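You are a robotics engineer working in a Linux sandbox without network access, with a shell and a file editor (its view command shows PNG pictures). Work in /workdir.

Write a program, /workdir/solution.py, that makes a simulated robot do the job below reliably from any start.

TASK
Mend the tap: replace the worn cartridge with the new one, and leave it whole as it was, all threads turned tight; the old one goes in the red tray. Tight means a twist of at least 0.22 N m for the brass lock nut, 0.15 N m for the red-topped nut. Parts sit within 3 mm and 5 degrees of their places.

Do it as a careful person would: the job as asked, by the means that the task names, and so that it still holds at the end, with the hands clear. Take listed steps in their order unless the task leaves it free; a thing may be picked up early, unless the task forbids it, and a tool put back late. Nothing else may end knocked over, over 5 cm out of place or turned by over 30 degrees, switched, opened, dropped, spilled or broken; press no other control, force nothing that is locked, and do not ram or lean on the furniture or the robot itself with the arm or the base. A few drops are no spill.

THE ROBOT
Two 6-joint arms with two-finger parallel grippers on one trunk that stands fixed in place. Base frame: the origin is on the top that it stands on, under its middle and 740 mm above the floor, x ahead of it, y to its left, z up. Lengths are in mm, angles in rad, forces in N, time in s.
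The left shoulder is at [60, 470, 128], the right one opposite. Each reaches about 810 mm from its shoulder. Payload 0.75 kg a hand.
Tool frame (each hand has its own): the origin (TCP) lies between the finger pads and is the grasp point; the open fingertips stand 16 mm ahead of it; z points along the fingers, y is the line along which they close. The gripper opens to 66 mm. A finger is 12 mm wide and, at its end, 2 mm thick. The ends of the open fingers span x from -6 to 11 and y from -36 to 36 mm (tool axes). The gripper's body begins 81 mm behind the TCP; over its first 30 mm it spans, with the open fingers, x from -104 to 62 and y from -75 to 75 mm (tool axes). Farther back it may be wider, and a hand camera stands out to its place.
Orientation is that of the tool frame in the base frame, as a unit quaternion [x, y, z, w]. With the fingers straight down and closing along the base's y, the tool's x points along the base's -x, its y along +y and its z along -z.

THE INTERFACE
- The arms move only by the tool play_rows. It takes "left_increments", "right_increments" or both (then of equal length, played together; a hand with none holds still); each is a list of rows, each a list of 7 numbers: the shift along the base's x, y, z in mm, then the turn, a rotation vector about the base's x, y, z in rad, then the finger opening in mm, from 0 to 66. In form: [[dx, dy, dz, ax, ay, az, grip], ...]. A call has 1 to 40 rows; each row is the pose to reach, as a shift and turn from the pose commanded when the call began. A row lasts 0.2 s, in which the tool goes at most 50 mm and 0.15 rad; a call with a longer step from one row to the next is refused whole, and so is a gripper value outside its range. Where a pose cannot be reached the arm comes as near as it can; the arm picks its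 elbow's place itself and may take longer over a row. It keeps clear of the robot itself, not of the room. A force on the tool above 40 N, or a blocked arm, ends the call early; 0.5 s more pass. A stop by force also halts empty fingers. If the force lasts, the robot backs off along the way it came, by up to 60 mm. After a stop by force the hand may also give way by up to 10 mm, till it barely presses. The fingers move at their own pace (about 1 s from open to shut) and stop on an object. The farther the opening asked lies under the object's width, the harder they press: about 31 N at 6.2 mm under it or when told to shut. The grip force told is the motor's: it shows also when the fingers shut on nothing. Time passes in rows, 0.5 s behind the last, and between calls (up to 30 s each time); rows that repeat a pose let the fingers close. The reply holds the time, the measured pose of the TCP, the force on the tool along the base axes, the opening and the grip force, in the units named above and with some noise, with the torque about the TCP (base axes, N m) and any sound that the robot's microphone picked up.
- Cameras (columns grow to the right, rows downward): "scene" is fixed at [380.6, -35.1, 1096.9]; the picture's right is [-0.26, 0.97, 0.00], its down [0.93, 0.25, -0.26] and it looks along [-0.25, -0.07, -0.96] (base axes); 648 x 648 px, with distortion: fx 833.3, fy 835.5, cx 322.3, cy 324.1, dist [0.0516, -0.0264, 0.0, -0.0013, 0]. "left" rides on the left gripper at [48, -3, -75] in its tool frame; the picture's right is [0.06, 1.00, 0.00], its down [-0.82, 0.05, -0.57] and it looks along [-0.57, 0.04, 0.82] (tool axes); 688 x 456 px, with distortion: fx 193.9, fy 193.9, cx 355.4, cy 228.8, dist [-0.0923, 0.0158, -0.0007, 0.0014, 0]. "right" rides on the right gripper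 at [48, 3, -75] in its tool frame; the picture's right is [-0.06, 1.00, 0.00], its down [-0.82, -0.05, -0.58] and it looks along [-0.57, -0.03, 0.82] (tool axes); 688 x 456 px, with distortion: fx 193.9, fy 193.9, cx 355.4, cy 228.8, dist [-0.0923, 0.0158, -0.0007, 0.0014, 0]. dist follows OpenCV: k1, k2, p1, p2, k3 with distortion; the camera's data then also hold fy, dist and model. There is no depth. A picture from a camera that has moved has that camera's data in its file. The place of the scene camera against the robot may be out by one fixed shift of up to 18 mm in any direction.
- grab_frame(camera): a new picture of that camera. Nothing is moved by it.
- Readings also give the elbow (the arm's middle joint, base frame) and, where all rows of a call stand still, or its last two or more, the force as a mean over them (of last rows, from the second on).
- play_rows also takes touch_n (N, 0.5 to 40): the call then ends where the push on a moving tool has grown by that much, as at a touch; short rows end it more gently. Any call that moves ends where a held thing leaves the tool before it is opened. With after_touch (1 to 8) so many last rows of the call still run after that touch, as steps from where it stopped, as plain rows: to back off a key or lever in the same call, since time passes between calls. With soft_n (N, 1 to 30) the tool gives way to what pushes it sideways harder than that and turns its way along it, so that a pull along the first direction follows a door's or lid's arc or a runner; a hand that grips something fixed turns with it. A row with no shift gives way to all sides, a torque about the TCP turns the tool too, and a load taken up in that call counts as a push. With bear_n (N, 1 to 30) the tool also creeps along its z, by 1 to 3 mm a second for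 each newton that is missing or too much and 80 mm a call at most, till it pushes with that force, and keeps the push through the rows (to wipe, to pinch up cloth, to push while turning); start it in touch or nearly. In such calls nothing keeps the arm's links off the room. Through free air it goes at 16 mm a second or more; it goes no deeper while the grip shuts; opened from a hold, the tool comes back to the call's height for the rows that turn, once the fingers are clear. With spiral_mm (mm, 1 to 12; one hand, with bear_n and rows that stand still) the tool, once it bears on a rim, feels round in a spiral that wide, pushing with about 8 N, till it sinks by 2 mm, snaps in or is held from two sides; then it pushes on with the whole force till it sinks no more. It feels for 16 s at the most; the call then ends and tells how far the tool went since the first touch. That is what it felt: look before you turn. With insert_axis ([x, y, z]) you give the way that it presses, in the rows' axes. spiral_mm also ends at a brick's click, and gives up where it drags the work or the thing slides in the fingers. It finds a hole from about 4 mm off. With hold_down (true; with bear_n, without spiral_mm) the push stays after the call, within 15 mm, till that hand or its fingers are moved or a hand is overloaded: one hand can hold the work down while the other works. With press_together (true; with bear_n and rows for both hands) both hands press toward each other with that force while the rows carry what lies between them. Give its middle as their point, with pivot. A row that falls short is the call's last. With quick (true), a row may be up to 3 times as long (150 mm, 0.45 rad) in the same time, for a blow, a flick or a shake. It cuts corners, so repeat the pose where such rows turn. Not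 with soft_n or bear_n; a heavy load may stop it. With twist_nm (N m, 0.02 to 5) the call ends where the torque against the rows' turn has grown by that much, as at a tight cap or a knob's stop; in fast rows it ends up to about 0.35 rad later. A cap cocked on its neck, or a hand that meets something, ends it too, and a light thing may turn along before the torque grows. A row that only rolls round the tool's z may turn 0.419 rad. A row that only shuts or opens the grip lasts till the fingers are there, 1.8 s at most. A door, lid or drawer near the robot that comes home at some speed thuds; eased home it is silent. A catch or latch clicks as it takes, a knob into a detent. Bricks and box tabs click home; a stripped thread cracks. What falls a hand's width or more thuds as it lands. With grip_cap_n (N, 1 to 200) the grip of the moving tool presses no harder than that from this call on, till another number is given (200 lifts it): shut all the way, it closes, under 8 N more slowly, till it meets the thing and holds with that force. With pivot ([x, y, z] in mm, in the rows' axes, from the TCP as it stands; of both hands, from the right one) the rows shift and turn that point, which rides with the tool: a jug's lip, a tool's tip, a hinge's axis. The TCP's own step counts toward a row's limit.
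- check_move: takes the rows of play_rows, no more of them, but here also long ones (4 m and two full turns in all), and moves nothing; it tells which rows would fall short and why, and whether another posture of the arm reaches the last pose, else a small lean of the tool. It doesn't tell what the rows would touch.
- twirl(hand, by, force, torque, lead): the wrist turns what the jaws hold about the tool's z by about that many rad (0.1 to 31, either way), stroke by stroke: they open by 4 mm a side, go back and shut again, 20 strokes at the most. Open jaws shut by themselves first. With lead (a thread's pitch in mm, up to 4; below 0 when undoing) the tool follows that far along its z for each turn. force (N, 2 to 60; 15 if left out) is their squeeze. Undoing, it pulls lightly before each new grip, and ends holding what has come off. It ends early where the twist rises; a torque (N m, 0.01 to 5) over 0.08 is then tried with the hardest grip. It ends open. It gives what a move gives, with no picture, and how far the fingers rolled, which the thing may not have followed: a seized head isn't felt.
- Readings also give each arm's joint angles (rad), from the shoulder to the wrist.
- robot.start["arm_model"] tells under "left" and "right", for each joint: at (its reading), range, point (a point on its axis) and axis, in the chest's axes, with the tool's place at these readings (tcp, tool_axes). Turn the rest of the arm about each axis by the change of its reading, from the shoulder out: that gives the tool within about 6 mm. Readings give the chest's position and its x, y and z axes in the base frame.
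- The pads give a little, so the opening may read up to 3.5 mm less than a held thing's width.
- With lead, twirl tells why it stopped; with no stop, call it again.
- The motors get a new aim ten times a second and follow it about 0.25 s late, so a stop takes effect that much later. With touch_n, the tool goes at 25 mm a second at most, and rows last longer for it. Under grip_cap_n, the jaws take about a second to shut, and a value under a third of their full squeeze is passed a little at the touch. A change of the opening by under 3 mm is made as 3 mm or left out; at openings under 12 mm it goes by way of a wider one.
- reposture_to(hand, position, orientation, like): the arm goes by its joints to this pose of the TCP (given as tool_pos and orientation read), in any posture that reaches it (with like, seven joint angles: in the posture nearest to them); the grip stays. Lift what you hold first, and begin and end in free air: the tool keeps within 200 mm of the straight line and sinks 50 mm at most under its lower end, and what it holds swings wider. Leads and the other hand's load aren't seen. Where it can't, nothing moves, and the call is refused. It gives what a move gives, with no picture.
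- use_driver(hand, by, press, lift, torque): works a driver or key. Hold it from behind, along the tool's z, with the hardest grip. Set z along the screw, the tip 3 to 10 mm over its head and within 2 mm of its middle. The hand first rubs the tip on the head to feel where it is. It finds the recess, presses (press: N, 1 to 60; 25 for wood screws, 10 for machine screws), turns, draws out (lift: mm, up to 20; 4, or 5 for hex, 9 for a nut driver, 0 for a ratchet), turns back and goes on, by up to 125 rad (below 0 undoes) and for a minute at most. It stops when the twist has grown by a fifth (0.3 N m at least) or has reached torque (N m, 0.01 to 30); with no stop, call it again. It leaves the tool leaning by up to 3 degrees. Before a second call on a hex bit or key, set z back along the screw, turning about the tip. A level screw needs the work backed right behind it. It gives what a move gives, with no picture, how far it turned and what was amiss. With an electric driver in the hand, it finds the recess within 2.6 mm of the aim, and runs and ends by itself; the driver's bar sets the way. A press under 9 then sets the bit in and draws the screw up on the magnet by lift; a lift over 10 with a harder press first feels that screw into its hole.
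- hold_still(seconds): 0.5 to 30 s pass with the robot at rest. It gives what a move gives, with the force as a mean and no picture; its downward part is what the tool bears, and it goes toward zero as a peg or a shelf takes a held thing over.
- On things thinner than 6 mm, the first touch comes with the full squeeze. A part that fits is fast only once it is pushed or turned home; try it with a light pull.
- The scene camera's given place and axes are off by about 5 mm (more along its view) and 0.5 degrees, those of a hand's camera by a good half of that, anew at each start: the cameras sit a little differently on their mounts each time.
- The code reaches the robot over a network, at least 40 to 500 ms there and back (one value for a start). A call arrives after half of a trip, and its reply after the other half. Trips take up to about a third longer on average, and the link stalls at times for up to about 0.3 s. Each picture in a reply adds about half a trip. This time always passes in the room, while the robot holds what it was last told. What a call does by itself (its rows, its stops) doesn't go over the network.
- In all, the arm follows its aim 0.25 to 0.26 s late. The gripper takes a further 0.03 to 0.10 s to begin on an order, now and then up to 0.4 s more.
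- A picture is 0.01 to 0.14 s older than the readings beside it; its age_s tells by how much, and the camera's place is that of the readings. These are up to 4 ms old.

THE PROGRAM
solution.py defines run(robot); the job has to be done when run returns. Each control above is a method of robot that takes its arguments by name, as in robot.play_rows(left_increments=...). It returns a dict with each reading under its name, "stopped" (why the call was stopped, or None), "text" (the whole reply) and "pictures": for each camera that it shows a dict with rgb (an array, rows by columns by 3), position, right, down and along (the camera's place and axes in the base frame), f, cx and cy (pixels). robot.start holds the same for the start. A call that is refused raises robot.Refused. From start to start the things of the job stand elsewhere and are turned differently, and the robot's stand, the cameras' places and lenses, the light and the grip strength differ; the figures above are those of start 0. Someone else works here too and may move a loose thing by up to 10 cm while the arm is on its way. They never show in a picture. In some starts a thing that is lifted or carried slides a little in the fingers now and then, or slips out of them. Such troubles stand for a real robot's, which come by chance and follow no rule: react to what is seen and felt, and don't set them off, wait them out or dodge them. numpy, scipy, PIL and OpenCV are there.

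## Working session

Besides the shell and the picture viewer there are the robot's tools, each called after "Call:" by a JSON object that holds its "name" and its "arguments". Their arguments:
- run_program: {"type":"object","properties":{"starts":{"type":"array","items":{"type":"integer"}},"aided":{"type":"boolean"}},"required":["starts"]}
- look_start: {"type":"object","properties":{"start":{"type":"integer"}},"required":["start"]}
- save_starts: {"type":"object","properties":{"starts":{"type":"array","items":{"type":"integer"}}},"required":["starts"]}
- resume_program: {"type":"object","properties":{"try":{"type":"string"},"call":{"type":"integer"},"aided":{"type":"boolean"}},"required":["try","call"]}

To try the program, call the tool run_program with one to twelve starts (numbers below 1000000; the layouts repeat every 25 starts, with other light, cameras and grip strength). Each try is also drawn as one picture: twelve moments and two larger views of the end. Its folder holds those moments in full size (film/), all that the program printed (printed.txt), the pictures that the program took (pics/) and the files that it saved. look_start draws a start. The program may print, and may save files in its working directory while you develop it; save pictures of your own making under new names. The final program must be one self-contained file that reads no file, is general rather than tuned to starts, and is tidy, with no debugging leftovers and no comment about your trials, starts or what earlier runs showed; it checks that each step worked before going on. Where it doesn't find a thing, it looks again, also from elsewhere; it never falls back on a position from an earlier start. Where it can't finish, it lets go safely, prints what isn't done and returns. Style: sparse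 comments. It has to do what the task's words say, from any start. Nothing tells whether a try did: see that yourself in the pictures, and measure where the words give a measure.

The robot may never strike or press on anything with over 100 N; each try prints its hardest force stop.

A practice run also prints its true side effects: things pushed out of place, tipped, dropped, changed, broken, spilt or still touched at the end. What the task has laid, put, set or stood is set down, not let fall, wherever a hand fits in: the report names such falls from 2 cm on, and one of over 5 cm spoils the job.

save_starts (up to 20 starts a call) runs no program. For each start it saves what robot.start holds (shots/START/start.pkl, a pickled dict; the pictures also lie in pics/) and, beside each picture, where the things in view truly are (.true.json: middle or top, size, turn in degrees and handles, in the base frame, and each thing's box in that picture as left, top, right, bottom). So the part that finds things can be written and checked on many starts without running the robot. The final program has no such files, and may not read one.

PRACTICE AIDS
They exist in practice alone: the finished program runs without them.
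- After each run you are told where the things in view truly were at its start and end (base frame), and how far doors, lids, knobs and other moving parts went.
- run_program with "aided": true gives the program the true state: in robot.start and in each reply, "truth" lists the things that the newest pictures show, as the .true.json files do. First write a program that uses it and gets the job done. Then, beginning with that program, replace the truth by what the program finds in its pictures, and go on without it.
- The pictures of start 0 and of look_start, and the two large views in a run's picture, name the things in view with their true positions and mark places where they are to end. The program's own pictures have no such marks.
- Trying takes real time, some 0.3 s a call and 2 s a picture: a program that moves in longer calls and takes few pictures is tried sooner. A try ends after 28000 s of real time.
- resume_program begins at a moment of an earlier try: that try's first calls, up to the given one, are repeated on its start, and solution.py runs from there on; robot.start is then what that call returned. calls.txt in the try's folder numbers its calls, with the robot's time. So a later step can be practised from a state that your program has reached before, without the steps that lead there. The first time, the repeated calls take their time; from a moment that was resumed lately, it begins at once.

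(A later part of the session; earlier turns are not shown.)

```bash
cd /workdir; cat dev/x_harness.py dev/e20.py dev/e21.py; cat tmp/lib.py tmp/ed.py
```

```text
import pickle, os, time, copy, traceback
np.set_printoptions(precision=2, suppress=True, linewidth=200)
VIEWS, STATE = [], dict(label='', log=None)

class Counted:
    def __init__(self, robot, n=0):
        self._r, self.n, self.start, self.Refused = robot, n, robot.start, robot.Refused
    def inject(self, k):
        job, plan = STATE.get('job'), STATE.get('plan', {})
        arm = job and job.busy
        if not arm or not arm.holds or STATE['k'] not in plan or not any(w in callers(9) for w in ('move', 'lower')): return False
        rows = k[arm.hand + '_increments']
        n = plan[STATE['k']]
        if n >= len(rows):
            plan[STATE['k']] -= len(rows); return False
        del plan[STATE['k']]
        rows += [list(rows[-1]) for _ in range(4)]
        for row in rows[n:n + 2]: row[6] = min(66.0, arm.opening + 7)
        del rows[min(n + 4, 40):]
        print('  INJECT', arm.holds.name, callers(5), 'from', arm.place().round(), 'row', n)
        return True
    def __getattr__(self, name):
        f = getattr(self._r, name)
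        def call(*a, **k):
            self.n += 1
            STATE.setdefault('t0', time.time())
            if self.n > 1100 or time.time() - STATE['t0'] > 1900: raise SystemError('budget')
            cut = name == 'play_rows' and self.inject(k)
            r = f(*a, **k)
            if cut: r['stopped'] = 'injected slip'
            if name == 'grab_frame': STATE['truth'] = r.get('truth')
            return r
        return call

def log(*a):
    if STATE['log'] is None: STATE['log'] = open('log.txt', 'w')
    print(*a, file=STATE['log'], flush=True)

def light(view):
    return {k: v for k, v in view.__dict__.items() if k not in ('rgb', 'tint', 'colours')}

def callers(most=3):
    import sys
    f, out = sys._getframe(2), []
    while f and len(out) < most:
        if f.f_code.co_name not in ('play', 'wrapped', '<genexpr>', '<lambda>', '<listcomp>'): out.append(f.f_code.co_name)
        f = f.f_back
    return '<'.join(out)

def instrument():
    send, look, fit = Arm.send, Arm.look, fit_shape
    def wrapped(arm, *a, **k):
        try: return send(arm, *a, **k)
        finally:
            p, R = arm.tool(); r, h = arm.reply, arm.hand
            extra = [l for l in r['text'].split('\n') if not l.startswith(('left_', 'right_', 'chest', 't:', 'stopped')) and 'joints allow' not in l]
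            log('#%d t=%.0f %s %-28s p=%s tilt=%s yaw=%.2f open=%.1f gf=%.0f F=%s Mz=%.2f dev=%s %s %s' % (arm.robot.n, r['t'], h[0], callers(), np.round(p, 1), np.round(np.degrees(R[:2, 2]), 1), arm.yaw(), arm.opening,
                r[h + '_grip_force'], np.round(arm.force, 1), arm.torque[2], np.round((arm.aim + sag(arm.q) - arm.q) * 1e3).astype(int), r['stopped'] or '', extra or ''))
            if r['stopped'] or extra: print('  #%d %s %s %s' % (arm.robot.n, callers(), r['stopped'] or '', extra or ''))
    Arm.send = wrapped
    def looked(arm):
        v = look(arm); v.call, v.hand, v.label = arm.robot.n, arm.hand, STATE['label'] + ' ' + callers()
        VIEWS.append(dict(light(v), cal=arm.cal.copy(), truth=STATE.get('truth')))
        pickle.dump(VIEWS, open('views.pkl', 'wb'))
        log('#%d LOOK %s' % (arm.robot.n, v.label), [(t['name'][:9], t['centre'], t['yaw'], t['tilt']) for t in STATE.get('truth') or [] if 'centre' in t] or '')
        return v
    Arm.look = looked
    def fitted(view, shape, p, R, *a):
        out = fit(view, shape, p, R, *a)
        log('     fit', callers(), 'from', np.round(p, 1), 'to', np.round(out[0], 1), np.round(np.degrees(rotv(out[1])), 1), '%.2f' % out[2])
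        return out
    globals()['fit_shape'] = fitted

def save(name, job):
    st = copy.copy(job); st.robot = None; st.arms = []
    for a in job.arms:
        b = copy.copy(a); b.robot = None; b.reply = None; b.sightings = []; st.arms.append(b)
        if job.main is a: st.main = b
        if job.busy is a: st.busy = b
    def plain(o):
        return {k: v for k, v in o.__dict__.items() if k not in ('shape', 'marks', 'thread', 'holds', 'robot', 'reply', 'sightings')}
    pickle.dump(dict(n=job.robot.n, arms=[plain(a) for a in job.arms], parts=[plain(p) for p in job.parts], tray=job.tray, bare=job.bare,
        main=job.arms.index(job.main), busy=job.arms.index(job.busy) if job.busy else None), open(name + '.pkl', 'wb'))

def load(robot, path):
    d = pickle.load(open(path, 'rb'))
    robot.start.setdefault('arm_model', pickle.load(open('/workdir/shots/0/start.pkl', 'rb'))['arm_model'])
    job = Job(Counted(robot, d['n']))
    for a, s in zip(job.arms, d['arms']): a.__dict__.update(s)
    for p, s in zip(job.parts, d['parts']): p.__dict__.update({k: s[k] for k in ('at', 'turn', 'axis', 'home_turn', 'on_tap', 'held')})
    job.tray, job.bare, job.main, job.busy = d['tray'], d['bare'], job.arms[d['main']], None if d['busy'] is None else job.arms[d['busy']]
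    return job

def drive(robot, resume=None, first=0, last=10, plan=None, skip=False):
    instrument(); t0 = time.time()
    job = load(robot, resume) if resume else Job(Counted(robot))
    STATE.update(job=job, plan=plan or {}, k=-1)
    try:
        if not resume:
            STATE['label'] = 'survey'; job.survey()
            for a in job.arms: print(a.hand, a.cal[:3], np.degrees(a.cal[3:10]).round(1), a.cal[10:13].round(1), 'n', len(a.sightings), 'rms %.2f' % np.sqrt(np.mean(np.clip(a.misfit(a.cal)[16:], -3, 3) ** 2)))
            print('main', job.main.hand, 'tray', job.main.to_base(job.tray).round(), 'new', None if job.new.at is None else job.main.to_base(job.new.at).round())
        for k, (step, part) in enumerate(job.steps()):
            if not first <= k < last: continue
            save('s%d' % k, job)
            STATE['label'] = '%s %s' % (step.__name__, part.name); log('====', k, STATE['label']); n = job.robot.n
            STATE['k'] = k
            try: job.carry_out(step, part)
            except Trouble as e:
                if not skip: raise
                print('SKIPPED', STATE['label'], repr(e)); part.at, part.on_tap = None, False
                if job.busy: job.busy.holds = None
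                continue
            print('%d %-22s from call %3d  t=%.0f real=%.0f at=%s axis=%s' % (k, STATE['label'], n, job.busy.reply['t'], time.time() - t0, None if part.at is None else part.at.round(1), part.axis[:2].round(1)))
        save('s%d' % last, job); print('end at call', job.robot.n)
        if last == 10: job.park(job.busy)
    except Exception as e:
        print('FAILED at call', job.robot.n, repr(e)); print(traceback.format_exc()[-900:] if not isinstance(e, Trouble) else '')


def run(robot):
    drive(robot)


def run(robot):
    rng = np.random.default_rng(int(abs(robot.start['right_tool_pos'][0] * 10 + robot.start['left_tool_pos'][1] * 1000)))
    drive(robot, last=6, plan={k: int(rng.integers(8, 36)) for k in range(6)}, skip=True)
import pickle,sys,json,glob,os
from PIL import Image, ImageDraw
for _f in sorted(glob.glob('/workdir/dev/p[0-9]*.py')): exec(open(_f).read())
np.set_printoptions(precision=2,suppress=True,linewidth=200)
def start(s):
    d=pickle.load(open(f'/workdir/shots/{s}/start.pkl','rb'))
    t={th['name']:th for th in json.load(open(f'/workdir/shots/{s}/pics/000_scene.true.json'))['things']}
    return d,t
def u8(a): return np.clip(a,0,255).astype(np.uint8)
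def ortho(v,c,z,half,res=0.25,pose=None):
    g=np.arange(-half,half,res)
    X,Y=np.meshgrid(g,g,indexing='ij')
    P=np.stack([X+c[0],Y+c[1],0*X+z],-1)
    uv=v.project(P,pose).astype(np.float32)
    return u8(cv2.remap(v.rgb,uv[...,0],uv[...,1],cv2.INTER_CUBIC))
def tile(ims,cols,out,labels=None):
    ims=[Image.fromarray(u8(np.ascontiguousarray(i))) if isinstance(i,np.ndarray) else i for i in ims]
    w=max(i.width for i in ims);h=max(i.height for i in ims)
    M=Image.new('RGB',(w*cols,h*((len(ims)+cols-1)//cols)))
    for i,im in enumerate(ims):
        M.paste(im,((i%cols)*w,(i//cols)*h))
        if labels: ImageDraw.Draw(M).text(((i%cols)*w+3,(i//cols)*h+3),str(labels[i]),fill=(255,0,255),font_size=16)
    M.save(out)
def zoom(v,box,sc,pts=(),lines=()):
    x0,y0,x1,y1=[int(b) for b in box]
    im=Image.fromarray(u8(v.rgb if hasattr(v,'rgb') else v)).crop((x0,y0,x1,y1)).resize((int((x1-x0)*sc),int((y1-y0)*sc)),Image.BICUBIC)
    d=ImageDraw.Draw(im)
    for uv,col in pts:
        for u,w in np.reshape(uv,(-1,2)):
            x,y=(u-x0+.5)*sc,(w-y0+.5)*sc
            d.ellipse((x-1.2,y-1.2,x+1.2,y+1.2),fill=col)
    for uv,col in lines:
        d.line([((u-x0+.5)*sc,(w-y0+.5)*sc) for u,w in uv],fill=col)
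    return im
def side(v,c,z0,z1,half,res=0.2,pose=None,grid=10):
    p=(pose or v.pose)[0]
    n=np.array([c[0]-p[0],c[1]-p[1],0.]);n/=np.linalg.norm(n);t=np.array([n[1],-n[0],0])
    Z,A=np.meshgrid(np.arange(z1,z0,-res),np.arange(-half,half,res),indexing='ij')
    P=np.array([c[0],c[1],0.])+A[...,None]*t+Z[...,None]*UP
    uv=v.project(P,pose).astype(np.float32)
    im=Image.fromarray(u8(cv2.remap(v.rgb,uv[...,0],uv[...,1],cv2.INTER_CUBIC))); dr=ImageDraw.Draw(im)
    for z in range(int(np.ceil(z0/grid))*grid,z1+1,grid):
        dr.text((0,(z1-z)/res-5),str(z),fill=(255,0,0))
        for a in range(-half//grid*grid,half+1,grid):
            x,y=(a+half)/res,(z1-z)/res
            dr.rectangle((x-1,y-1,x,y),fill=(255,0,0) if a else (0,255,0))
    return im
class Fake:
    Refused=Exception
    def __init__(s,start): s.start=start
def replay_view(arm,pic,reply):
    arm.read(reply); arm.robot.grab_frame=lambda camera:{'pictures':{camera:pic}}
    return arm.look()
exec(open('/workdir/dev/x_harness.py').read())
def views(run): return [mkview(d) for d in pickle.load(open(f'/workdir/runs/{run}/views.pkl','rb'))]
def getjob(run,k=0):
    d=pickle.load(open('/workdir/shots/0/start.pkl','rb'))
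    return load(Fake(d),f'/workdir/runs/{run}/s{k}.pkl')
def views(run,sel=None):
    out=[]
    D=pickle.load(open(f'/workdir/runs/{run}/views.pkl','rb'))
    F=[f for f in sorted(glob.glob(f'/workdir/runs/{run}/pics/*.png'),key=lambda f:int(os.path.basename(f).split('_')[0])) if 'scene' not in f and not os.path.basename(f).startswith('000')]
    F=F[len(F)-len(D):] if len(F)>=len(D) else F
    for d,f in zip(D,F):
        if sel and not sel(d): continue
        d['rgb']=np.array(Image.open(f).convert('RGB')); d['file']=f
        v=View.__new__(View); v.__dict__.update(d); v.develop(v.rgb.astype(np.float32)); out.append(v)
    return out
def mk(d):
    v=View.__new__(View); v.__dict__.update(d); v.develop(np.array(Image.open(d['file']).convert('RGB')).astype(np.float32)); return v
def sub(path, old, new):
    s=open(path).read(); assert s.count(old)==1,(path,old,s.count(old)); open(path,'w').write(s.replace(old,new))
def block(path, a, b, new):
    s=open(path).read(); i=s.index(a); j=s.index(b,i) if b else len(s); open(path,'w').write(s[:i]+new+s[j:])
B,J,A,P,H='dev/p6_bench.py','dev/p7_job.py','dev/p4_arm.py','dev/p5_parts.py','dev/x_harness.py'
```

```bash
cd /workdir; ls runs | tail -30 | tr '\n' ' '; echo; for s in 7 9 10 15; do d=$(ls -d runs/031*_$s 2>/dev/null || ls -d runs/031*/*$s); echo "== $d"; grep -v "^[0-9] \|^right\|^left\|^main" $d/printed.txt | cut -c1-200 | head -40; done 2>&1 | head -150
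```

```text
029_start21 029_start22 029_start24 029_start5 029_start6 029_start7 030_start1 030_start13 030_start17 030_start18 030_start19 030_start2 030_start20 030_start21 030_start24 030_start3 030_start5 030_start8 031_start0 031_start10 031_start11 031_start12 031_start14 031_start15 031_start16 031_start22 031_start4 031_start6 031_start7 031_start9 
ls: cannot access 'runs/031*/*7': No such file or directory
== 
grep: /printed.txt: No such file or directory
ls: cannot access 'runs/031*/*9': No such file or directory
== 
grep: /printed.txt: No such file or directory
ls: cannot access 'runs/031*/*10': No such file or directory
== 
grep: /printed.txt: No such file or directory
ls: cannot access 'runs/031*/*15': No such file or directory
== 
grep: /printed.txt: No such file or directory
```

```bash
cd /workdir; for s in 7 9 10 15; do d=runs/031_start$s; echo "== $d"; grep -v "^right\|^left\|^main" $d/printed.txt | cut -c1-170 | head -48; done 2>&1 | head -150; grep -h "left the\|slip" runs/030_start{3,13}/printed.txt | cut -c1-250
```

```text
== runs/031_start7
  INJECT red-topped nut call<send<move<travel<look_from from [ 134. -111.  198.] row 3
  #88 move<travel<look_from injected slip ['heard: thud']
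the red-topped nut slipped in the fingers
0 strip red-topped nut   from call  37  t=177 real=191 at=[136.4 -99.   -0. ] axis=[-0.  -0.3]
  INJECT cross handle call<send<move<travel<set_down from [  60. -140.  174.] row 2
  #112 move<travel<set_down injected slip ['heard: thud']
the cross handle slipped in the fingers
1 strip cross handle     from call  96  t=225 real=243 at=[-161.4 -137.4   -0.1] axis=[ 0.4 -0.2]
  #136 comes_loose<take_off<fetch  ['heard: pop']
  INJECT dome cover call<send<move<travel<set_down from [  93. -150.  174.] row 3
  #141 move<travel<set_down injected slip ['heard: thud']
the dome cover slipped in the fingers
2 strip dome cover       from call 126  t=267 real=281 at=[  39.9 -245.4   -0. ] axis=[-0.6 -0.2]
  INJECT lock nut call<send<move<take_off<fetch from [ -1.  -0. 117.] row 8
  #202 move<take_off<fetch injected slip 
the lock nut slipped in the fingers
the lock nut slipped in the fingers
the lock nut slipped in the fingers
the lock nut slipped in the fingers
  #259 roll<unscrew<take_off stopped in row 6 (right hand): the force on the tool passed its limit at 49 N (the readings are from after the stop); the commanded pose is n
the lock nut slipped in the fingers
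  #260 slack<release<recover  ['stops so far: 1, the hardest at 49 N']
  #261 fingers<release<recover  ['stops so far: 1, the hardest at 49 N']
  #262 move<rise<recover  ['stops so far: 1, the hardest at 49 N']
  #263 move<travel<look_from  ['stops so far: 1, the hardest at 49 N']
  #264 move<travel<look_from  ['stops so far: 1, the hardest at 49 N']
  #266 move<travel<take_off  ['stops so far: 1, the hardest at 49 N']
  #267 move<travel<take_off  ['stops so far: 1, the hardest at 49 N']
  #269 move<take_off<fetch  ['stops so far: 1, the hardest at 49 N']
  #270 lower<take_off<fetch  ['stops so far: 1, the hardest at 49 N']
  #271 lower<take_off<fetch  ['stops so far: 1, the hardest at 49 N']
  #272 lower<take_off<fetch  ['stops so far: 1, the hardest at 49 N']
  #273 fingers<grip<take_off  ['stops so far: 1, the hardest at 49 N']
  #274 roll<unscrew<take_off  ['stops so far: 1, the hardest at 49 N']
the lock nut slipped in the fingers
  #275 slack<release<recover  ['stops so far: 1, the hardest at 49 N']
  #276 fingers<release<recover  ['stops so far: 1, the hardest at 49 N']
  #277 move<rise<recover  ['stops so far: 1, the hardest at 49 N']
  #278 move<travel<look_from  ['stops so far: 1, the hardest at 49 N']
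  #280 move<travel<take_off  ['stops so far: 1, the hardest at 49 N']
  #281 move<travel<take_off  ['stops so far: 1, the hardest at 49 N']
  #283 move<take_off<fetch  ['stops so far: 1, the hardest at 49 N']
  #284 lower<take_off<fetch  ['stops so far: 1, the hardest at 49 N']
  #285 lower<take_off<fetch  ['stops so far: 1, the hardest at 49 N']
  #286 lower<take_off<fetch  ['stops so far: 1, the hardest at 49 N']
  #287 fingers<grip<take_off  ['stops so far: 1, the hardest at 49 N']
  #288 roll<unscrew<take_off  ['stops so far: 1, the hardest at 49 N']
the lock nut slipped in the fingers
== runs/031_start9
  INJECT red-topped nut call<send<move<travel<look_from from [ -1.  -1. 197.] row 16
  #89 move<travel<look_from injected slip ['heard: thud']
the red-topped nut slipped in the fingers
0 strip red-topped nut   from call  41  t=180 real=192 at=[  -6.2 -133.7   -0. ] axis=[-0.2 -0. ]
  INJECT cross handle call<send<move<travel<set_down from [ 109. -119.  171.] row 3
  #114 move<travel<set_down injected slip ['heard: thud']
the cross handle slipped in the fingers
1 strip cross handle     from call  98  t=220 real=236 at=[ 108.3 -119.7   -0. ] axis=[ 0.2 -0.1]
  #133 comes_loose<take_off<fetch  ['heard: pop']
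  INJECT dome cover call<send<move<travel<look_from from [ -56. -136.  208.] row 0
  #136 move<travel<look_from injected slip ['heard: thud']
the dome cover slipped in the fingers
2 strip dome cover       from call 123  t=254 real=266 at=[ -57.1 -149.6    0. ] axis=[-0.2  0.2]
  INJECT lock nut call<send<move<travel<look_from from [  0.  -1. 204.] row 2
  #201 move<travel<look_from injected slip 
the lock nut slipped in the fingers
the lock nut slipped in the fingers
the lock nut slipped in the fingers
the lock nut slipped in the fingers
3 strip lock nut         from call 144  t=553 real=551 at=[-160.2 -150.3    0.2] axis=[-0.1 -0.2]
  INJECT worn cartridge call<send<move<travel<look_from from [  0.  -1. 172.] row 3
  #339 move<travel<look_from injected slip 
the worn cartridge slipped in the fingers
SKIPPED scrap worn cartridge Trouble('the worn cartridge was not found')
  INJECT new cartridge call<send<move<travel<put_on from [  57. -192.  150.] row 1
  #390 move<travel<put_on injected slip ['heard: thud']
the new cartridge slipped in the fingers
SKIPPED fit new cartridge Trouble('the new cartridge was not found')
end at call 430
== runs/031_start10
  INJECT red-topped nut call<send<move<travel<look_from from [  1.  -0. 196.] row 7
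  #81 move<travel<look_from injected slip ['heard: thud']
the red-topped nut slipped in the fingers
SKIPPED strip red-topped nut Trouble('the red-topped nut was not found')
  INJECT cross handle call<send<move<travel<set_down from [111. -99. 173.] row 5
  #136 move<travel<set_down injected slip 
SKIPPED strip cross handle Trouble('the right arm was stopped: injected slip')
  #146 comes_loose<take_off<fetch  ['heard: pop']
  INJECT dome cover call<send<move<travel<set_down from [-114. -101.  175.] row 5
  #152 move<travel<set_down injected slip 
SKIPPED strip dome cover Trouble('the right arm was stopped: injected slip')
  INJECT lock nut call<send<move<take_off<fetch from [  1.  -0. 118.] row 8
  #202 move<take_off<fetch injected slip 
the lock nut slipped in the fingers
the lock nut slipped in the fingers
the lock nut slipped in the fingers
3 strip lock nut         from call 152  t=606 real=605 at=[-101.3 -109.7   -1.3] axis=[0.8 0.2]
  INJECT worn cartridge call<send<move<travel<look_from from [ -0.   0. 173.] row 5
  #317 move<travel<look_from injected slip ['heard: thud']
the worn cartridge slipped in the fingers
4 scrap worn cartridge   from call 302  t=696 real=676 at=[ 62.1 192.3   4.7] axis=[-0.6  0.8]
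  INJECT new cartridge call<send<lower<put_on<fit from [ -1.   0. 116.] row 0
  #374 lower<put_on<fit injected slip 
5 fit new cartridge      from call 351  t=745 real=713 at=[-0.4  0.3 76.2] axis=[0. 0.]
end at call 378
== runs/031_start15
  INJECT red-topped nut call<send<move<travel<look_from from [ -0.  -2. 198.] row 14
  #95 move<travel<look_from injected slip ['heard: thud']
the red-topped nut slipped in the fingers
0 strip red-topped nut   from call  41  t=201 real=208 at=[109.2 -69.6  -0. ] axis=[-0.3 -0.4]
  INJECT cross handle call<send<move<travel<look_from from [ -43. -169.  199.] row 2
  #116 move<travel<look_from injected slip ['heard: thud']
the cross handle slipped in the fingers
1 strip cross handle     from call 104  t=236 real=243 at=[ -45.7 -167.8   -0. ] axis=[-0.  -0.2]
  #132 fingers<grip<take_off  ['heard: pop']
  INJECT dome cover call<send<move<travel<set_down from [  96. -144.  175.] row 0
  #138 move<travel<set_down injected slip ['heard: thud']
the dome cover slipped in the fingers
2 strip dome cover       from call 124  t=270 real=278 at=[  93.7 -220.9    0. ] axis=[-1.3 -0.7]
  INJECT lock nut call<send<move<take_off<fetch from [  0.  -1. 117.] row 12
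  #197 move<take_off<fetch injected slip ['heard: thud']
the lock nut slipped in the fingers
the lock nut was not seen on the tap
the lock nut slipped in the fingers
  #243 roll<unscrew<take_off stopped in row 5 (right hand): the held thing left the tool; the commanded pose is now the measured one 
the lock nut slipped in the fingers
3 strip lock nut         from call 146  t=574 real=565 at=[  61.  -129.2    0.3] axis=[-0.8 -0.6]
  INJECT worn cartridge call<send<move<travel<set_down from [139. 230. 173.] row 3
  #346 move<travel<set_down injected slip ['heard: thud']
the worn cartridge slipped in the fingers
4 scrap worn cartridge   from call 329  t=656 real=637 at=[ 86.3 223.    4. ] axis=[-0.3  0.1]
  INJECT new cartridge call<send<move<travel<put_on from [ -69. -227.  154.] row 1
  #396 move<travel<put_on injected slip ['heard: thud']
the new cartridge slipped in the fingers
the new cartridge is not where it was
the new cartridge is not where it was
the new cartridge is not where it was
the new cartridge is not where it was
the new cartridge is not where it was
the new cartridge is not where it was
the new cartridge is not where it was
SKIPPED fit new cartridge Trouble('the new cartridge was not found')
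end at call 547
  #121 move<travel<set_down stopped in row 8 (right hand): the held thing left the tool; the commanded pose is now the measured one 
the cross handle slipped in the fingers
  #126 move<travel<set_down stopped in row 5 (left hand): the held thing left the tool; the commanded pose is now the measured one ['heard: thud']
the cross handle slipped in the fingers
```

```bash
cd /workdir; grep -v "^     fit" runs/031_start9/log.txt | awk '/^#199 /,/^#250 /' | cut -c1-230 | head -70
```

```text
#199 t=348 r comes_loose<unscrew<take_off p=[  0.1   1.3 114.3] tilt=[0.1 0.5] yaw=1.81 open=46.5 gf=33 F=[-0.3  0.5 -6. ] Mz=-0.01 dev=[ -5 -15 -13   2   4  -2]  
#200 t=351 r move<take_off<fetch          p=[  0.   -1.  204.4] tilt=[ 0.1 -0.2] yaw=1.81 open=46.5 gf=33 F=[ -2.7 -14.1  -6.1] Mz=-0.08 dev=[ -6   8 -10   2  -2  -1]  
#201 t=353 r move<travel<look_from        p=[-24.1 -28.  204.3] tilt=[ 0.1 -0.3] yaw=1.49 open=0.0 gf=26 F=[ 1.5 12.9  2.3] Mz=0.09 dev=[  3 -16   4  -1   1   4] injected slip 
#202 t=354 r slack<release<recover        p=[-24.2 -27.6 203.5] tilt=[ 0.1 -0.2] yaw=1.49 open=0.0 gf=26 F=[0.5 2.1 1.4] Mz=-0.01 dev=[-1 -3 -3  1  4 -4]  
#203 t=356 r fingers<release<recover      p=[-24.3 -27.6 203.5] tilt=[ 0.1 -0.2] yaw=1.49 open=62.4 gf=0 F=[0.5 2.8 1.2] Mz=0.05 dev=[-1 -3 -3  1  4 -4]  
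#204 t=357 r move<rise<recover            p=[-24.3 -27.7 203.4] tilt=[ 0.1 -0.2] yaw=1.49 open=62.4 gf=0 F=[0.4 2.4 1.3] Mz=0.01 dev=[ 0 -1 -1  0  0 -2]  
#205 t=362 r move<travel<look_from        p=[  0.8  -0.4 203.6] tilt=[-0.1  0. ] yaw=-0.00 open=66.0 gf=0 F=[ -1.8 -12.8  -4.8] Mz=0.12 dev=[-2  8 -9  0  2  5]  
#206 t=363 r move<travel<look_from        p=[  0.7  -0.1 193.1] tilt=[-0.1  0. ] yaw=0.00 open=66.0 gf=0 F=[ 1.5 10.5  2.3] Mz=-0.10 dev=[  4 -11   1  -1   4  -3]  
#207 LOOK strip lock nut look_from<recover<carry_out [('new cartr', [175.0, -191.0, 44.0], 30.0, 0), ('cross han', [223.0, -120.0, 14.0], 63.0, 0), ('brass loc', [115.0, 0.0, 100.0], 28.0, 0), ('gold dome', [59.0, -150.0, 20.0], 9
   on tap lock nut [-0.4 -0.1 86. ] yaw 0.00 share 0.83 like 1.01
#208 t=364 r move<travel<take_off         p=[ -1.6   1.1 192.9] tilt=[0.3 0.3] yaw=0.00 open=63.0 gf=0 F=[ 0.1 -3.1 -1. ] Mz=0.10 dev=[ 2  5 -6  1  4  5]  
#209 t=366 r move<travel<take_off         p=[ -1.3  -1.2 137.4] tilt=[-0.1  0.2] yaw=0.00 open=63.0 gf=0 F=[-0.3  1.5  3. ] Mz=-0.10 dev=[-5 10 -1  0  5 -5]  
#210 LOOK strip lock nut take_off<fetch<strip [('new cartr', [175.0, -191.0, 44.0], 30.0, 0), ('cross han', [223.0, -120.0, 14.0], 63.0, 0), ('brass loc', [115.0, 0.0, 100.0], 28.0, 0), ('gold dome', [59.0, -150.0, 20.0], 96.0, 0)
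   on tap lock nut [-0.  -0.  85.3] yaw -0.00 share 0.79 like 1.01
#211 t=368 r move<take_off<fetch          p=[ -0.6  -0.2 138. ] tilt=[-0.1  0. ] yaw=0.00 open=63.0 gf=0 F=[ -2.5 -12.   -2.7] Mz=-0.13 dev=[-6  8 -8 -1  1 -6]  
#212 t=369 r lower<take_off<fetch         p=[  0.7   0.4 130.9] tilt=[-0.1  0.2] yaw=0.00 open=63.0 gf=0 F=[-0.1  1.8  3.6] Mz=-0.13 dev=[-3  5 13 -3 -3 -4]  
#213 t=370 r lower<take_off<fetch         p=[  0.6   0.1 123.8] tilt=[-0.1  0.3] yaw=0.00 open=63.0 gf=0 F=[0.6 1.  4.4] Mz=0.09 dev=[ 8  7 13 -3 -3  8]  
#214 t=371 r lower<take_off<fetch         p=[  0.5  -0.1 116.3] tilt=[-0.1  0.3] yaw=0.00 open=63.0 gf=0 F=[0.3 1.7 3.9] Mz=0.09 dev=[ 7  8 13 -3 -4  8]  
#215 t=373 r fingers<grip<take_off        p=[  0.5   0.7 115.5] tilt=[0.2 0.4] yaw=0.00 open=46.9 gf=32 F=[0.9 2.4 4.4] Mz=0.08 dev=[ 6  6 13  1  0  6]  
#216 t=375 r roll<unscrew<take_off        p=[  3.1 -16.6 114.1] tilt=[-0.  -3.6] yaw=1.77 open=37.0 gf=32 F=[ -2.3 -22.3  12.7] Mz=-0.72 dev=[ 14  16  -8   7 -57 -26]  
#217 t=376 r slack<release<recover        p=[  3.5 -17.7 114.3] tilt=[ 0.1 -3.8] yaw=1.77 open=36.1 gf=28 F=[-1.  -3.1 -1.6] Mz=-0.08 dev=[ 0 -1 -2  2 -4  0]  
#218 t=377 r fingers<release<recover      p=[  3.8 -16.5 114.1] tilt=[ 0.2 -3.5] yaw=1.77 open=61.9 gf=0 F=[-0.2 -1.  -1.4] Mz=-0.03 dev=[ 0 -1 -2  4  3 -1]  
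#219 t=380 r move<rise<recover            p=[  4.1 -16.6 195.6] tilt=[ 0.2 -3.8] yaw=1.78 open=61.9 gf=0 F=[-1.9 -9.3 -4.7] Mz=-0.12 dev=[-2  2 -4  2 -3 -4]  
#220 t=385 r move<travel<look_from        p=[ -1.    0.3 193.8] tilt=[-0.1 -0.3] yaw=0.00 open=66.0 gf=0 F=[1.7 7.2 0.2] Mz=0.10 dev=[  4 -14   4  -1  -2   5]  
#221 LOOK strip lock nut look_from<recover<carry_out [('new cartr', [175.0, -191.0, 44.0], 30.0, 0), ('cross han', [223.0, -120.0, 14.0], 63.0, 0), ('brass loc', [115.0, 0.0, 100.0], 30.0, 0), ('gold dome', [59.0, -150.0, 20.0], 9
   on tap lock nut [-0.6 -0.  86. ] yaw 0.00 share 0.84 like 1.01
#222 t=387 r move<travel<take_off         p=[  0.2   0.3 192.9] tilt=[-0.1 -0.2] yaw=0.00 open=63.0 gf=0 F=[ 1.2 14.9  3.6] Mz=-0.12 dev=[ -5 -15   8  -1  -3  -6]  
#223 t=389 r move<travel<take_off         p=[ -0.6   0.5 139.8] tilt=[0.3 0.3] yaw=0.01 open=63.0 gf=0 F=[0.6 1.6 3.1] Mz=-0.01 dev=[ 3  8  6  1  1 -2]  
#224 LOOK strip lock nut take_off<fetch<strip [('new cartr', [175.0, -191.0, 44.0], 30.0, 0), ('cross han', [223.0, -120.0, 14.0], 63.0, 0), ('brass loc', [115.0, 0.0, 100.0], 30.0, 0), ('gold dome', [59.0, -150.0, 20.0], 96.0, 0)
   on tap lock nut [ 0.  -0.1 85.5] yaw 0.00 share 0.80 like 1.01
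#225 t=390 r move<take_off<fetch          p=[ -0.1  -0.5 139.7] tilt=[-0.1 -0.1] yaw=-0.00 open=63.0 gf=0 F=[ -1.6 -12.   -2.6] Mz=0.13 dev=[-3  8 -9  0  1  5]  
#226 t=391 r lower<take_off<fetch         p=[ -0.   -0.5 131. ] tilt=[0.1 0.3] yaw=0.00 open=63.0 gf=0 F=[0.  2.  3.6] Mz=-0.05 dev=[ 6  8  5 -1  4 -6]  
#227 t=392 r lower<take_off<fetch         p=[ -0.2  -0.8 121.9] tilt=[-0.1  0.2] yaw=0.00 open=63.0 gf=0 F=[0.3 1.5 3.8] Mz=-0.05 dev=[ 6  8  4 -2  4 -6]  
#228 t=394 r lower<take_off<fetch         p=[ -0.2  -0.2 114.3] tilt=[0.1 0.3] yaw=0.00 open=63.0 gf=0 F=[1.4 2.2 3.2] Mz=0.04 dev=[ 5  8  6 -1  3  6]  
#229 t=395 r fingers<grip<take_off        p=[  0.1   0.5 112.7] tilt=[0.2 0.3] yaw=0.00 open=46.9 gf=32 F=[0.2 0.2 1.4] Mz=-0.01 dev=[5 5 6 1 7 5]  
#230 t=397 r roll<unscrew<take_off        p=[  2.4 -14.7 109.9] tilt=[-0.2 -3.2] yaw=1.76 open=40.2 gf=33 F=[ -3.1 -23.8   8.4] Mz=-1.05 dev=[ 13  12 -16   3 -39 -41]  
#231 t=398 r slack<release<recover        p=[  2.5 -15.  110. ] tilt=[-0.  -3.3] yaw=1.76 open=40.0 gf=33 F=[ 0.3 -1.   1.5] Mz=0.07 dev=[-1 -3  0  3 -3  1]  
#232 t=399 r fingers<release<recover      p=[  3.1 -14.5 110. ] tilt=[ 0.1 -3.1] yaw=1.76 open=61.9 gf=0 F=[ 0.3 -0.2  0.2] Mz=0.03 dev=[ 0 -2 -2  4  2  2]  
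#233 t=402 r move<rise<recover            p=[  3.1 -14.9 195.4] tilt=[ 0.1 -3. ] yaw=1.76 open=61.9 gf=0 F=[ -1.7 -12.1  -4.6] Mz=-0.16 dev=[  0   8 -10   1   2  -6]  
#234 t=407 r move<travel<look_from        p=[  0.7   0.7 192.6] tilt=[ 0.  -0.1] yaw=-0.00 open=66.0 gf=0 F=[ 2.6 14.9  3.7] Mz=0.10 dev=[  5 -15   5   0   2   5]  
#235 LOOK strip lock nut look_from<recover<carry_out [('new cartr', [175.0, -191.0, 44.0], 30.0, 0), ('cross han', [223.0, -120.0, 14.0], 63.0, 0), ('brass loc', [115.0, 0.0, 100.0], 30.0, 0), ('gold dome', [59.0, -150.0, 20.0], 9
   on tap lock nut [-0.5 -0.1 86.1] yaw -0.00 share 0.83 like 1.01
#236 t=409 r move<travel<take_off         p=[  0.    0.4 190.8] tilt=[0.2 0.2] yaw=0.00 open=63.0 gf=0 F=[ 2.3 15.3  3.7] Mz=-0.07 dev=[  3 -12   3   2   4  -6]  
#237 t=410 r move<travel<take_off         p=[ -1.    1.8 139.2] tilt=[-0.2  0. ] yaw=0.00 open=63.0 gf=0 F=[-0.3  1.8  3.3] Mz=-0.07 dev=[-5  4 12 -1 -3 -5]  
#238 LOOK strip lock nut take_off<fetch<strip [('new cartr', [175.0, -191.0, 44.0], 30.0, 0), ('cross han', [223.0, -120.0, 14.0], 63.0, 0), ('brass loc', [115.0, 0.0, 100.0], 30.0, 0), ('gold dome', [59.0, -150.0, 20.0], 96.0, 0)
   on tap lock nut [-0.3  0.  85.4] yaw -0.00 share 0.78 like 1.01
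#239 t=412 r move<take_off<fetch          p=[  1.   -0.1 136.9] tilt=[ 0.2 -0.3] yaw=0.00 open=63.0 gf=0 F=[ 1.2 13.2  1.3] Mz=-0.05 dev=[ -4 -15   7   1  -2  -4]  
#240 t=413 r settle<move<take_off         p=[ -1.   -1.2 137.6] tilt=[-0.1 -0.3] yaw=0.01 open=63.0 gf=0 F=[ 2.1 13.4  0.8] Mz=-0.06 dev=[  3 -14   4   0  -2  -2]  
#241 t=415 r settle<move<take_off         p=[  0.2  -0.9 139.1] tilt=[-0.1 -0.1] yaw=0.00 open=63.0 gf=0 F=[-0.5 -0.4 -4.4] Mz=0.05 dev=[ -4 -11 -10  -1   0   5]  
#242 t=416 r lower<take_off<fetch         p=[ -0.4  -1.3 131.3] tilt=[0.  0.2] yaw=-0.00 open=63.0 gf=0 F=[0.2 1.2 3.9] Mz=0.04 dev=[ 5 11  2 -1  2  3]  
#243 t=417 r lower<take_off<fetch         p=[  0.5  -1.5 122.9] tilt=[0.1 0.2] yaw=0.00 open=63.0 gf=0 F=[-0.5  2.4  2.6] Mz=-0.07 dev=[-4 13 -1  2  3 -5]  
#244 t=418 r lower<take_off<fetch         p=[ -1.   -0.4 116.1] tilt=[0.  0.3] yaw=0.00 open=63.0 gf=0 F=[0.5 1.2 3.6] Mz=0.12 dev=[ 4 14  3  1  0  4]  
#245 t=420 r fingers<grip<take_off        p=[ -1.7   0.5 114.8] tilt=[0.  0.4] yaw=-0.00 open=46.9 gf=33 F=[0.7 1.  3. ] Mz=0.08 dev=[ 2 11  3  1  5  1]  
#246 t=422 r roll<unscrew<take_off        p=[  2.6 -15.2 110.9] tilt=[-0.2 -3.1] yaw=1.77 open=40.0 gf=32 F=[ -2.7 -23.    6.5] Mz=-0.90 dev=[ 14  18 -22   5 -37 -26]  
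#247 t=423 r slack<release<recover        p=[  2.8 -15.2 110.9] tilt=[-0.2 -3.1] yaw=1.77 open=40.0 gf=32 F=[ 1.1 10.6  3.6] Mz=-0.06 dev=[ 0 -2 -1  0  0  0]  
#248 t=425 r fingers<release<recover      p=[  3.4 -14.5 110.6] tilt=[ 0.1 -2.9] yaw=1.77 open=62.1 gf=0 F=[1.2 9.7 1.3] Mz=0.03 dev=[-1 -3 -1  5  5 -2]  
#249 t=427 r move<rise<recover            p=[  3.9 -14.6 196.3] tilt=[ 0.2 -2.8] yaw=1.78 open=62.1 gf=0 F=[ -1.6 -10.8  -4.7] Mz=0.00 dev=[ 0  6 -8  2  0  0]  
#250 t=433 r move<travel<look_from        p=[ -0.7  -1.1 193.5] tilt=[ 0.  -0.3] yaw=0.00 open=66.0 gf=0 F=[ 1.9  6.  -0.6] Mz=0.12 dev=[  6 -11  -3  -1   2   7]  
```

```bash
cd /workdir; grep -v "^     fit" runs/031_start7/log.txt | awk '/^#200 /,/^#232 /' | cut -c1-230 | head -50; grep -v "^     fit" runs/030_start3/log.txt | awk '/^#116 /,/^#124 /' | cut -c1-260;  grep -v "^     fit" runs/030_start13/log.txt | awk '/^#121 /,/^#128 /' | cut -c1-260
```

```text
#200 t=354 r roll<unscrew<take_off        p=[ -0.3  -0.  109.3] tilt=[ 0.1 -0. ] yaw=1.70 open=46.6 gf=33 F=[-0.9 -6.4 -0.1] Mz=-0.13 dev=[ 4  5 -7  2  2 -5]  
#201 t=356 r comes_loose<unscrew<take_off p=[ -0.6  -0.3 117.2] tilt=[0.2 0.2] yaw=1.71 open=46.6 gf=33 F=[ 0.9  1.6 -4.9] Mz=0.00 dev=[  3  -8 -14   2   8  -5]  
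#202 t=359 r move<take_off<fetch          p=[ -0.4  -1.1 205.3] tilt=[-0.1  0.3] yaw=1.71 open=0.0 gf=26 F=[-0.7 -2.7 -5.8] Mz=-0.07 dev=[ -1  -9 -11   1   2  -3] injected slip 
#203 t=360 r slack<release<recover        p=[  0.4  -0.7 205.4] tilt=[0.1 0.4] yaw=1.71 open=0.0 gf=26 F=[0.8 4.7 1.8] Mz=-0.01 dev=[ 0 -2 -1  4  2 -5]  
#204 t=362 r fingers<release<recover      p=[  0.4  -0.8 205.4] tilt=[0.1 0.5] yaw=1.71 open=62.2 gf=0 F=[0.3 4.1 1.4] Mz=-0.10 dev=[ 0  0 -3  3  5 -4]  
#205 t=363 r move<rise<recover            p=[  0.4  -0.8 205.4] tilt=[0.1 0.5] yaw=1.71 open=62.2 gf=0 F=[-0.6  1.3 -0.2] Mz=-0.09 dev=[-2 -1 -2  1  0 -4]  
#206 t=368 r move<travel<look_from        p=[  1.1   0.3 204.5] tilt=[-0.1  0.1] yaw=-0.00 open=66.0 gf=0 F=[-2.1 -8.1 -3.1] Mz=0.08 dev=[-3  6 -9  0  2  4]  
#207 t=370 r move<travel<look_from        p=[  1.2   0.5 195.5] tilt=[0.  0.2] yaw=0.00 open=66.0 gf=0 F=[0.5 1.6 3.7] Mz=-0.09 dev=[ 5  6  8  0 -1 -6]  
#208 LOOK strip lock nut look_from<recover<carry_out [('new cartr', [19.0, -153.0, 44.0], -122.0, 0), ('cross han', [-47.0, -238.0, 14.0], 134.0, 180), ('brass loc', [115.0, -100.0, 100.0], 22.0, 0), ('gold dome', [154.0, -341.0, 
   on tap lock nut [-0.2 -0.2 85.9] yaw -0.00 share 0.86 like 1.01
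#209 t=371 r move<travel<take_off         p=[ -0.3  -1.1 194.7] tilt=[ 0.  -0.3] yaw=0.01 open=63.1 gf=0 F=[ 0.2 -1.4  1.2] Mz=-0.10 dev=[ 4  6  3  1  1 -4]  
#210 t=373 r move<travel<take_off         p=[ -0.7  -1.2 136.3] tilt=[-0.1 -0.5] yaw=0.00 open=63.1 gf=0 F=[-0.9 -0.4  2.5] Mz=0.07 dev=[-5  5  4  0 -1  4]  
#211 LOOK strip lock nut take_off<fetch<strip [('new cartr', [19.0, -153.0, 44.0], -122.0, 0), ('cross han', [-47.0, -238.0, 14.0], 134.0, 180), ('brass loc', [115.0, -100.0, 100.0], 22.0, 0), ('gold dome', [154.0, -341.0, 20.0], 
   on tap lock nut [-0.  -0.3 84.9] yaw 0.00 share 0.78 like 1.01
#212 t=375 r move<take_off<fetch          p=[  0.3  -0.6 134.9] tilt=[-0.   0.1] yaw=0.01 open=63.1 gf=0 F=[0.4 9.1 1.2] Mz=-0.06 dev=[ -5 -11   5  -1   2  -3]  
#213 t=376 r lower<take_off<fetch         p=[ -0.5  -0.6 127.9] tilt=[0.1 0.3] yaw=0.00 open=63.1 gf=0 F=[ 0.6 -1.3  1.7] Mz=0.15 dev=[ 4 12  1 -1  5  4]  
#214 t=377 r lower<take_off<fetch         p=[ -0.4   0.3 121.8] tilt=[0.1 0.4] yaw=0.00 open=63.1 gf=0 F=[0.1 2.  4. ] Mz=-0.06 dev=[-7 11  4  1  4 -8]  
#215 t=379 r lower<take_off<fetch         p=[ -0.4   0.3 114.8] tilt=[0.1 0.3] yaw=0.00 open=63.1 gf=0 F=[-0.7  0.9  2.9] Mz=-0.08 dev=[-7 10  7  1  2 -8]  
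#216 t=380 r fingers<grip<take_off        p=[ -0.5  -0.4 113.3] tilt=[-0. -0.] yaw=0.00 open=46.2 gf=33 F=[-0.6  0.3  3.4] Mz=-0.06 dev=[-7  6  6  1  0 -7]  
#217 t=382 r roll<unscrew<take_off        p=[  1.2 -14.4 109.9] tilt=[-0.8 -2.9] yaw=1.67 open=41.7 gf=32 F=[ -3.6 -21.7   7.7] Mz=-0.60 dev=[  7  11 -14  -5 -38 -26]  
#218 t=384 r slack<release<recover        p=[  1.3 -14.9 110. ] tilt=[-0.8 -3. ] yaw=1.67 open=41.3 gf=30 F=[ 0.8 -0.3 -2.6] Mz=-0.02 dev=[ 0 -1 -2  2 -1 -1]  
#219 t=385 r fingers<release<recover      p=[  1.4 -15.2 110.1] tilt=[-0.8 -3.1] yaw=1.67 open=62.2 gf=0 F=[ 0.4 -1.6 -2.5] Mz=0.03 dev=[ 0 -1 -2  1 -3  0]  
#220 t=388 r move<rise<recover            p=[  1.4 -15.  195.7] tilt=[-0.9 -2.7] yaw=1.67 open=62.2 gf=0 F=[ 0.2 -0.7 -5.1] Mz=0.11 dev=[  2  -9 -10   0   4   6]  
#221 t=393 r move<travel<look_from        p=[ -0.6   0.2 196.9] tilt=[-0.1  0.1] yaw=0.00 open=66.0 gf=0 F=[-0.4 -8.3 -3.8] Mz=0.09 dev=[ 5  6 -7 -1 -3  5]  
#222 LOOK strip lock nut look_from<recover<carry_out [('new cartr', [19.0, -153.0, 44.0], -122.0, 0), ('cross han', [-47.0, -238.0, 14.0], 134.0, 180), ('brass loc', [115.0, -100.0, 100.0], 24.0, 0), ('gold dome', [154.0, -341.0, 
   on tap lock nut [-0.  -0.3 84.9] yaw 0.00 share 0.82 like 1.01
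#223 t=395 r move<travel<take_off         p=[  0.1   0.1 197. ] tilt=[0.1 0.1] yaw=0.00 open=63.1 gf=0 F=[-1.3 -7.1 -3.3] Mz=0.10 dev=[-4  6 -7  0  2  5]  
#224 t=396 r move<travel<take_off         p=[  0.4   0.9 137.7] tilt=[0.1 0.3] yaw=0.00 open=63.1 gf=0 F=[-0.5  1.4  3.3] Mz=0.00 dev=[-5  7  6  1  1 -4]  
#225 LOOK strip lock nut take_off<fetch<strip [('new cartr', [19.0, -153.0, 44.0], -122.0, 0), ('cross han', [-47.0, -238.0, 14.0], 134.0, 180), ('brass loc', [115.0, -100.0, 100.0], 24.0, 0), ('gold dome', [154.0, -341.0, 20.0], 
   on tap lock nut [-0.2 -0.4 84.9] yaw -0.00 share 0.81 like 1.01
#226 t=398 r move<take_off<fetch          p=[  0.2  -1.1 136.4] tilt=[-0.  -0.3] yaw=0.00 open=63.1 gf=0 F=[0.5 7.7 1.5] Mz=-0.09 dev=[ -4 -10   6   1   0  -6]  
#227 t=399 r lower<take_off<fetch         p=[  0.3  -0.7 129.4] tilt=[0.1 0.2] yaw=0.00 open=63.1 gf=0 F=[-0.4  1.5  3.8] Mz=-0.08 dev=[ 6 10  6  2  0 -7]  
#228 t=400 r lower<take_off<fetch         p=[ -0.1  -1.3 120.5] tilt=[ 0.1 -0. ] yaw=0.01 open=63.1 gf=0 F=[ 0.1 -0.4  2.5] Mz=-0.09 dev=[ 5  9  4  3 -1 -6]  
#229 t=402 r lower<take_off<fetch         p=[  1.   -1.2 113.8] tilt=[-0.2  0.1] yaw=-0.00 open=63.1 gf=0 F=[-1.   1.1  4. ] Mz=-0.05 dev=[-1 11  5 -2 -3  6]  
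#230 t=403 r fingers<grip<take_off        p=[  0.9  -0.5 112.9] tilt=[-0.2  0.3] yaw=-0.00 open=46.8 gf=33 F=[-0.5  0.1  3. ] Mz=0.17 dev=[-1 10  3 -3  4  6]  
#231 t=406 r roll<unscrew<take_off        p=[  1.5 -15.3 108.9] tilt=[-0.8 -3.1] yaw=1.67 open=41.1 gf=31 F=[ -3.4 -18.9   9.7] Mz=-1.00 dev=[  8  12 -15  -4 -40 -32]  
#232 t=407 r slack<release<recover        p=[  1.7 -15.4 108.9] tilt=[-0.8 -3.1] yaw=1.67 open=41.1 gf=31 F=[ 0.9  6.  -0.2] Mz=-0.14 dev=[ 1 -2 -1  0  0 -2]  
#116 t=227 r move<take_off<fetch          p=[ -0.    0.2 199.3] tilt=[-0.1 -0. ] yaw=0.80 open=33.1 gf=33 F=[-2.1 -9.4 -5.8] Mz=-0.09 dev=[ -5   4 -19  -1  13  -2]  
#117 t=231 r move<travel<look_from        p=[ 135.4 -122.7  196.5] tilt=[ 0.1 -0.2] yaw=-0.09 open=33.1 gf=33 F=[5.4 9.9 1.8] Mz=0.10 dev=[ -4 -15   4   1   2   5]  
#118 t=232 r move<travel<look_from        p=[ 135.3 -124.5  172.8] tilt=[-0.2 -0.1] yaw=-0.09 open=33.1 gf=33 F=[-0.2  1.7  2.4] Mz=-0.08 dev=[-4  6  2  0  1 -2]  
#119 LOOK strip cross handle look_from<set_aside<strip [('new cartr', [140.0, -160.0, 44.0], 46.0, 0), ('cross han', [250.0, -123.0, 162.0], 39.0, 0), ('gold dome', [115.0, 0.0, 99.0], 90.0, 0), ('red tray', [28.0, 193.0, 15.0], 109.0, 0)]
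#120 t=234 r move<travel<set_down         p=[ 100.1 -120.5  170.9] tilt=[-0.2 -0.3] yaw=-0.09 open=33.1 gf=33 F=[5.3 9.  1.1] Mz=0.07 dev=[  4 -13   4  -1  -1   3]  
#121 t=237 r move<travel<set_down         p=[ 103.4 -120.    44.4] tilt=[0.2 0.3] yaw=-0.09 open=0.0 gf=22 F=[0.3 0.4 6.9] Mz=0.01 dev=[ 1 16 11  1  1  1] stopped in row 8 (right hand): the held thing left the tool; the commanded pose is now the measured one 
#122 t=238 r slack<release<recover        p=[ 104.5 -118.2   46.4] tilt=[0.7 0.8] yaw=-0.09 open=0.0 gf=22 F=[ 0.3 -0.1 -4.6] Mz=0.05 dev=[-1  2  0  4  7 -1]  
#123 t=240 r fingers<release<recover      p=[ 105.1 -116.4   48.7] tilt=[0.9 1.4] yaw=-0.09 open=49.0 gf=0 F=[ 1.1  2.3 -4. ] Mz=-0.04 dev=[-2  7  2  4 11 -3]  
#124 t=244 r move<rise<recover            p=[ 108.9 -113.1  203.3] tilt=[1.9 3.1] yaw=-0.09 open=49.0 gf=0 F=[ 0.6  0.1 -4.9] Mz=-0.06 dev=[ 2 -7 -2  1  6 -5]  
#121 t=199 l move<take_off<fetch          p=[  1.1  -0.2 201. ] tilt=[-0.   0.6] yaw=0.78 open=33.1 gf=33 F=[ 0.7 -1.  -5.8] Mz=-0.10 dev=[  6 -20  -6  -1  -4   9]  
#122 t=202 l move<travel<look_from        p=[-35.4 170.8 201.2] tilt=[ 0.2 -0.1] yaw=0.00 open=33.1 gf=34 F=[ 0.8 -6.6  1.2] Mz=0.08 dev=[ 2 -8  4  1  2 -7]  
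#123 t=204 l move<travel<look_from        p=[-35.  169.8 174. ] tilt=[0.2 0.4] yaw=-0.00 open=33.1 gf=34 F=[ 0.  -0.8  2.3] Mz=0.00 dev=[-4  2  7  2 -3 -4]  
#124 LOOK strip cross handle look_from<set_aside<strip [('new cartr', [211.0, 0.0, 44.0], 96.0, 0), ('cross han', [78.0, 219.0, 161.0], 45.0, 0), ('brass loc', [115.0, 50.0, 95.0], 90.0, 0), ('gold dome', [115.0, 50.0, 99.0], 90.0, 0), ('worn cart', [115.0, 50
#125 t=205 l move<travel<set_down         p=[-70.2 170.6 172.7] tilt=[-0.   0.6] yaw=-0.00 open=33.1 gf=33 F=[ 1.1  5.4 -3.2] Mz=-0.10 dev=[ 4  2 -9  0 -4  6]  
#126 t=207 l move<travel<set_down         p=[-70.  171.3  79.1] tilt=[-0.1  0.8] yaw=0.00 open=0.0 gf=23 F=[ 0.1  2.4 -1.2] Mz=0.06 dev=[ 0  0 -4  0  2 -3] stopped in row 5 (left hand): the held thing left the tool; the commanded pose is now the measured one [
#127 t=208 l slack<release<recover        p=[-70.  171.3  79.2] tilt=[-0.1  0.8] yaw=0.00 open=0.0 gf=23 F=[ 0.1 -2.2 -0.5] Mz=0.03 dev=[ 0 -2 -1  0  0  0]  
#128 t=210 l fingers<release<recover      p=[-70.3 170.7  79. ] tilt=[-0.1  0.5] yaw=0.00 open=48.4 gf=0 F=[-0.3 -5.7 -0.2] Mz=0.01 dev=[-1 -2 -2  1  4 -2]  
```

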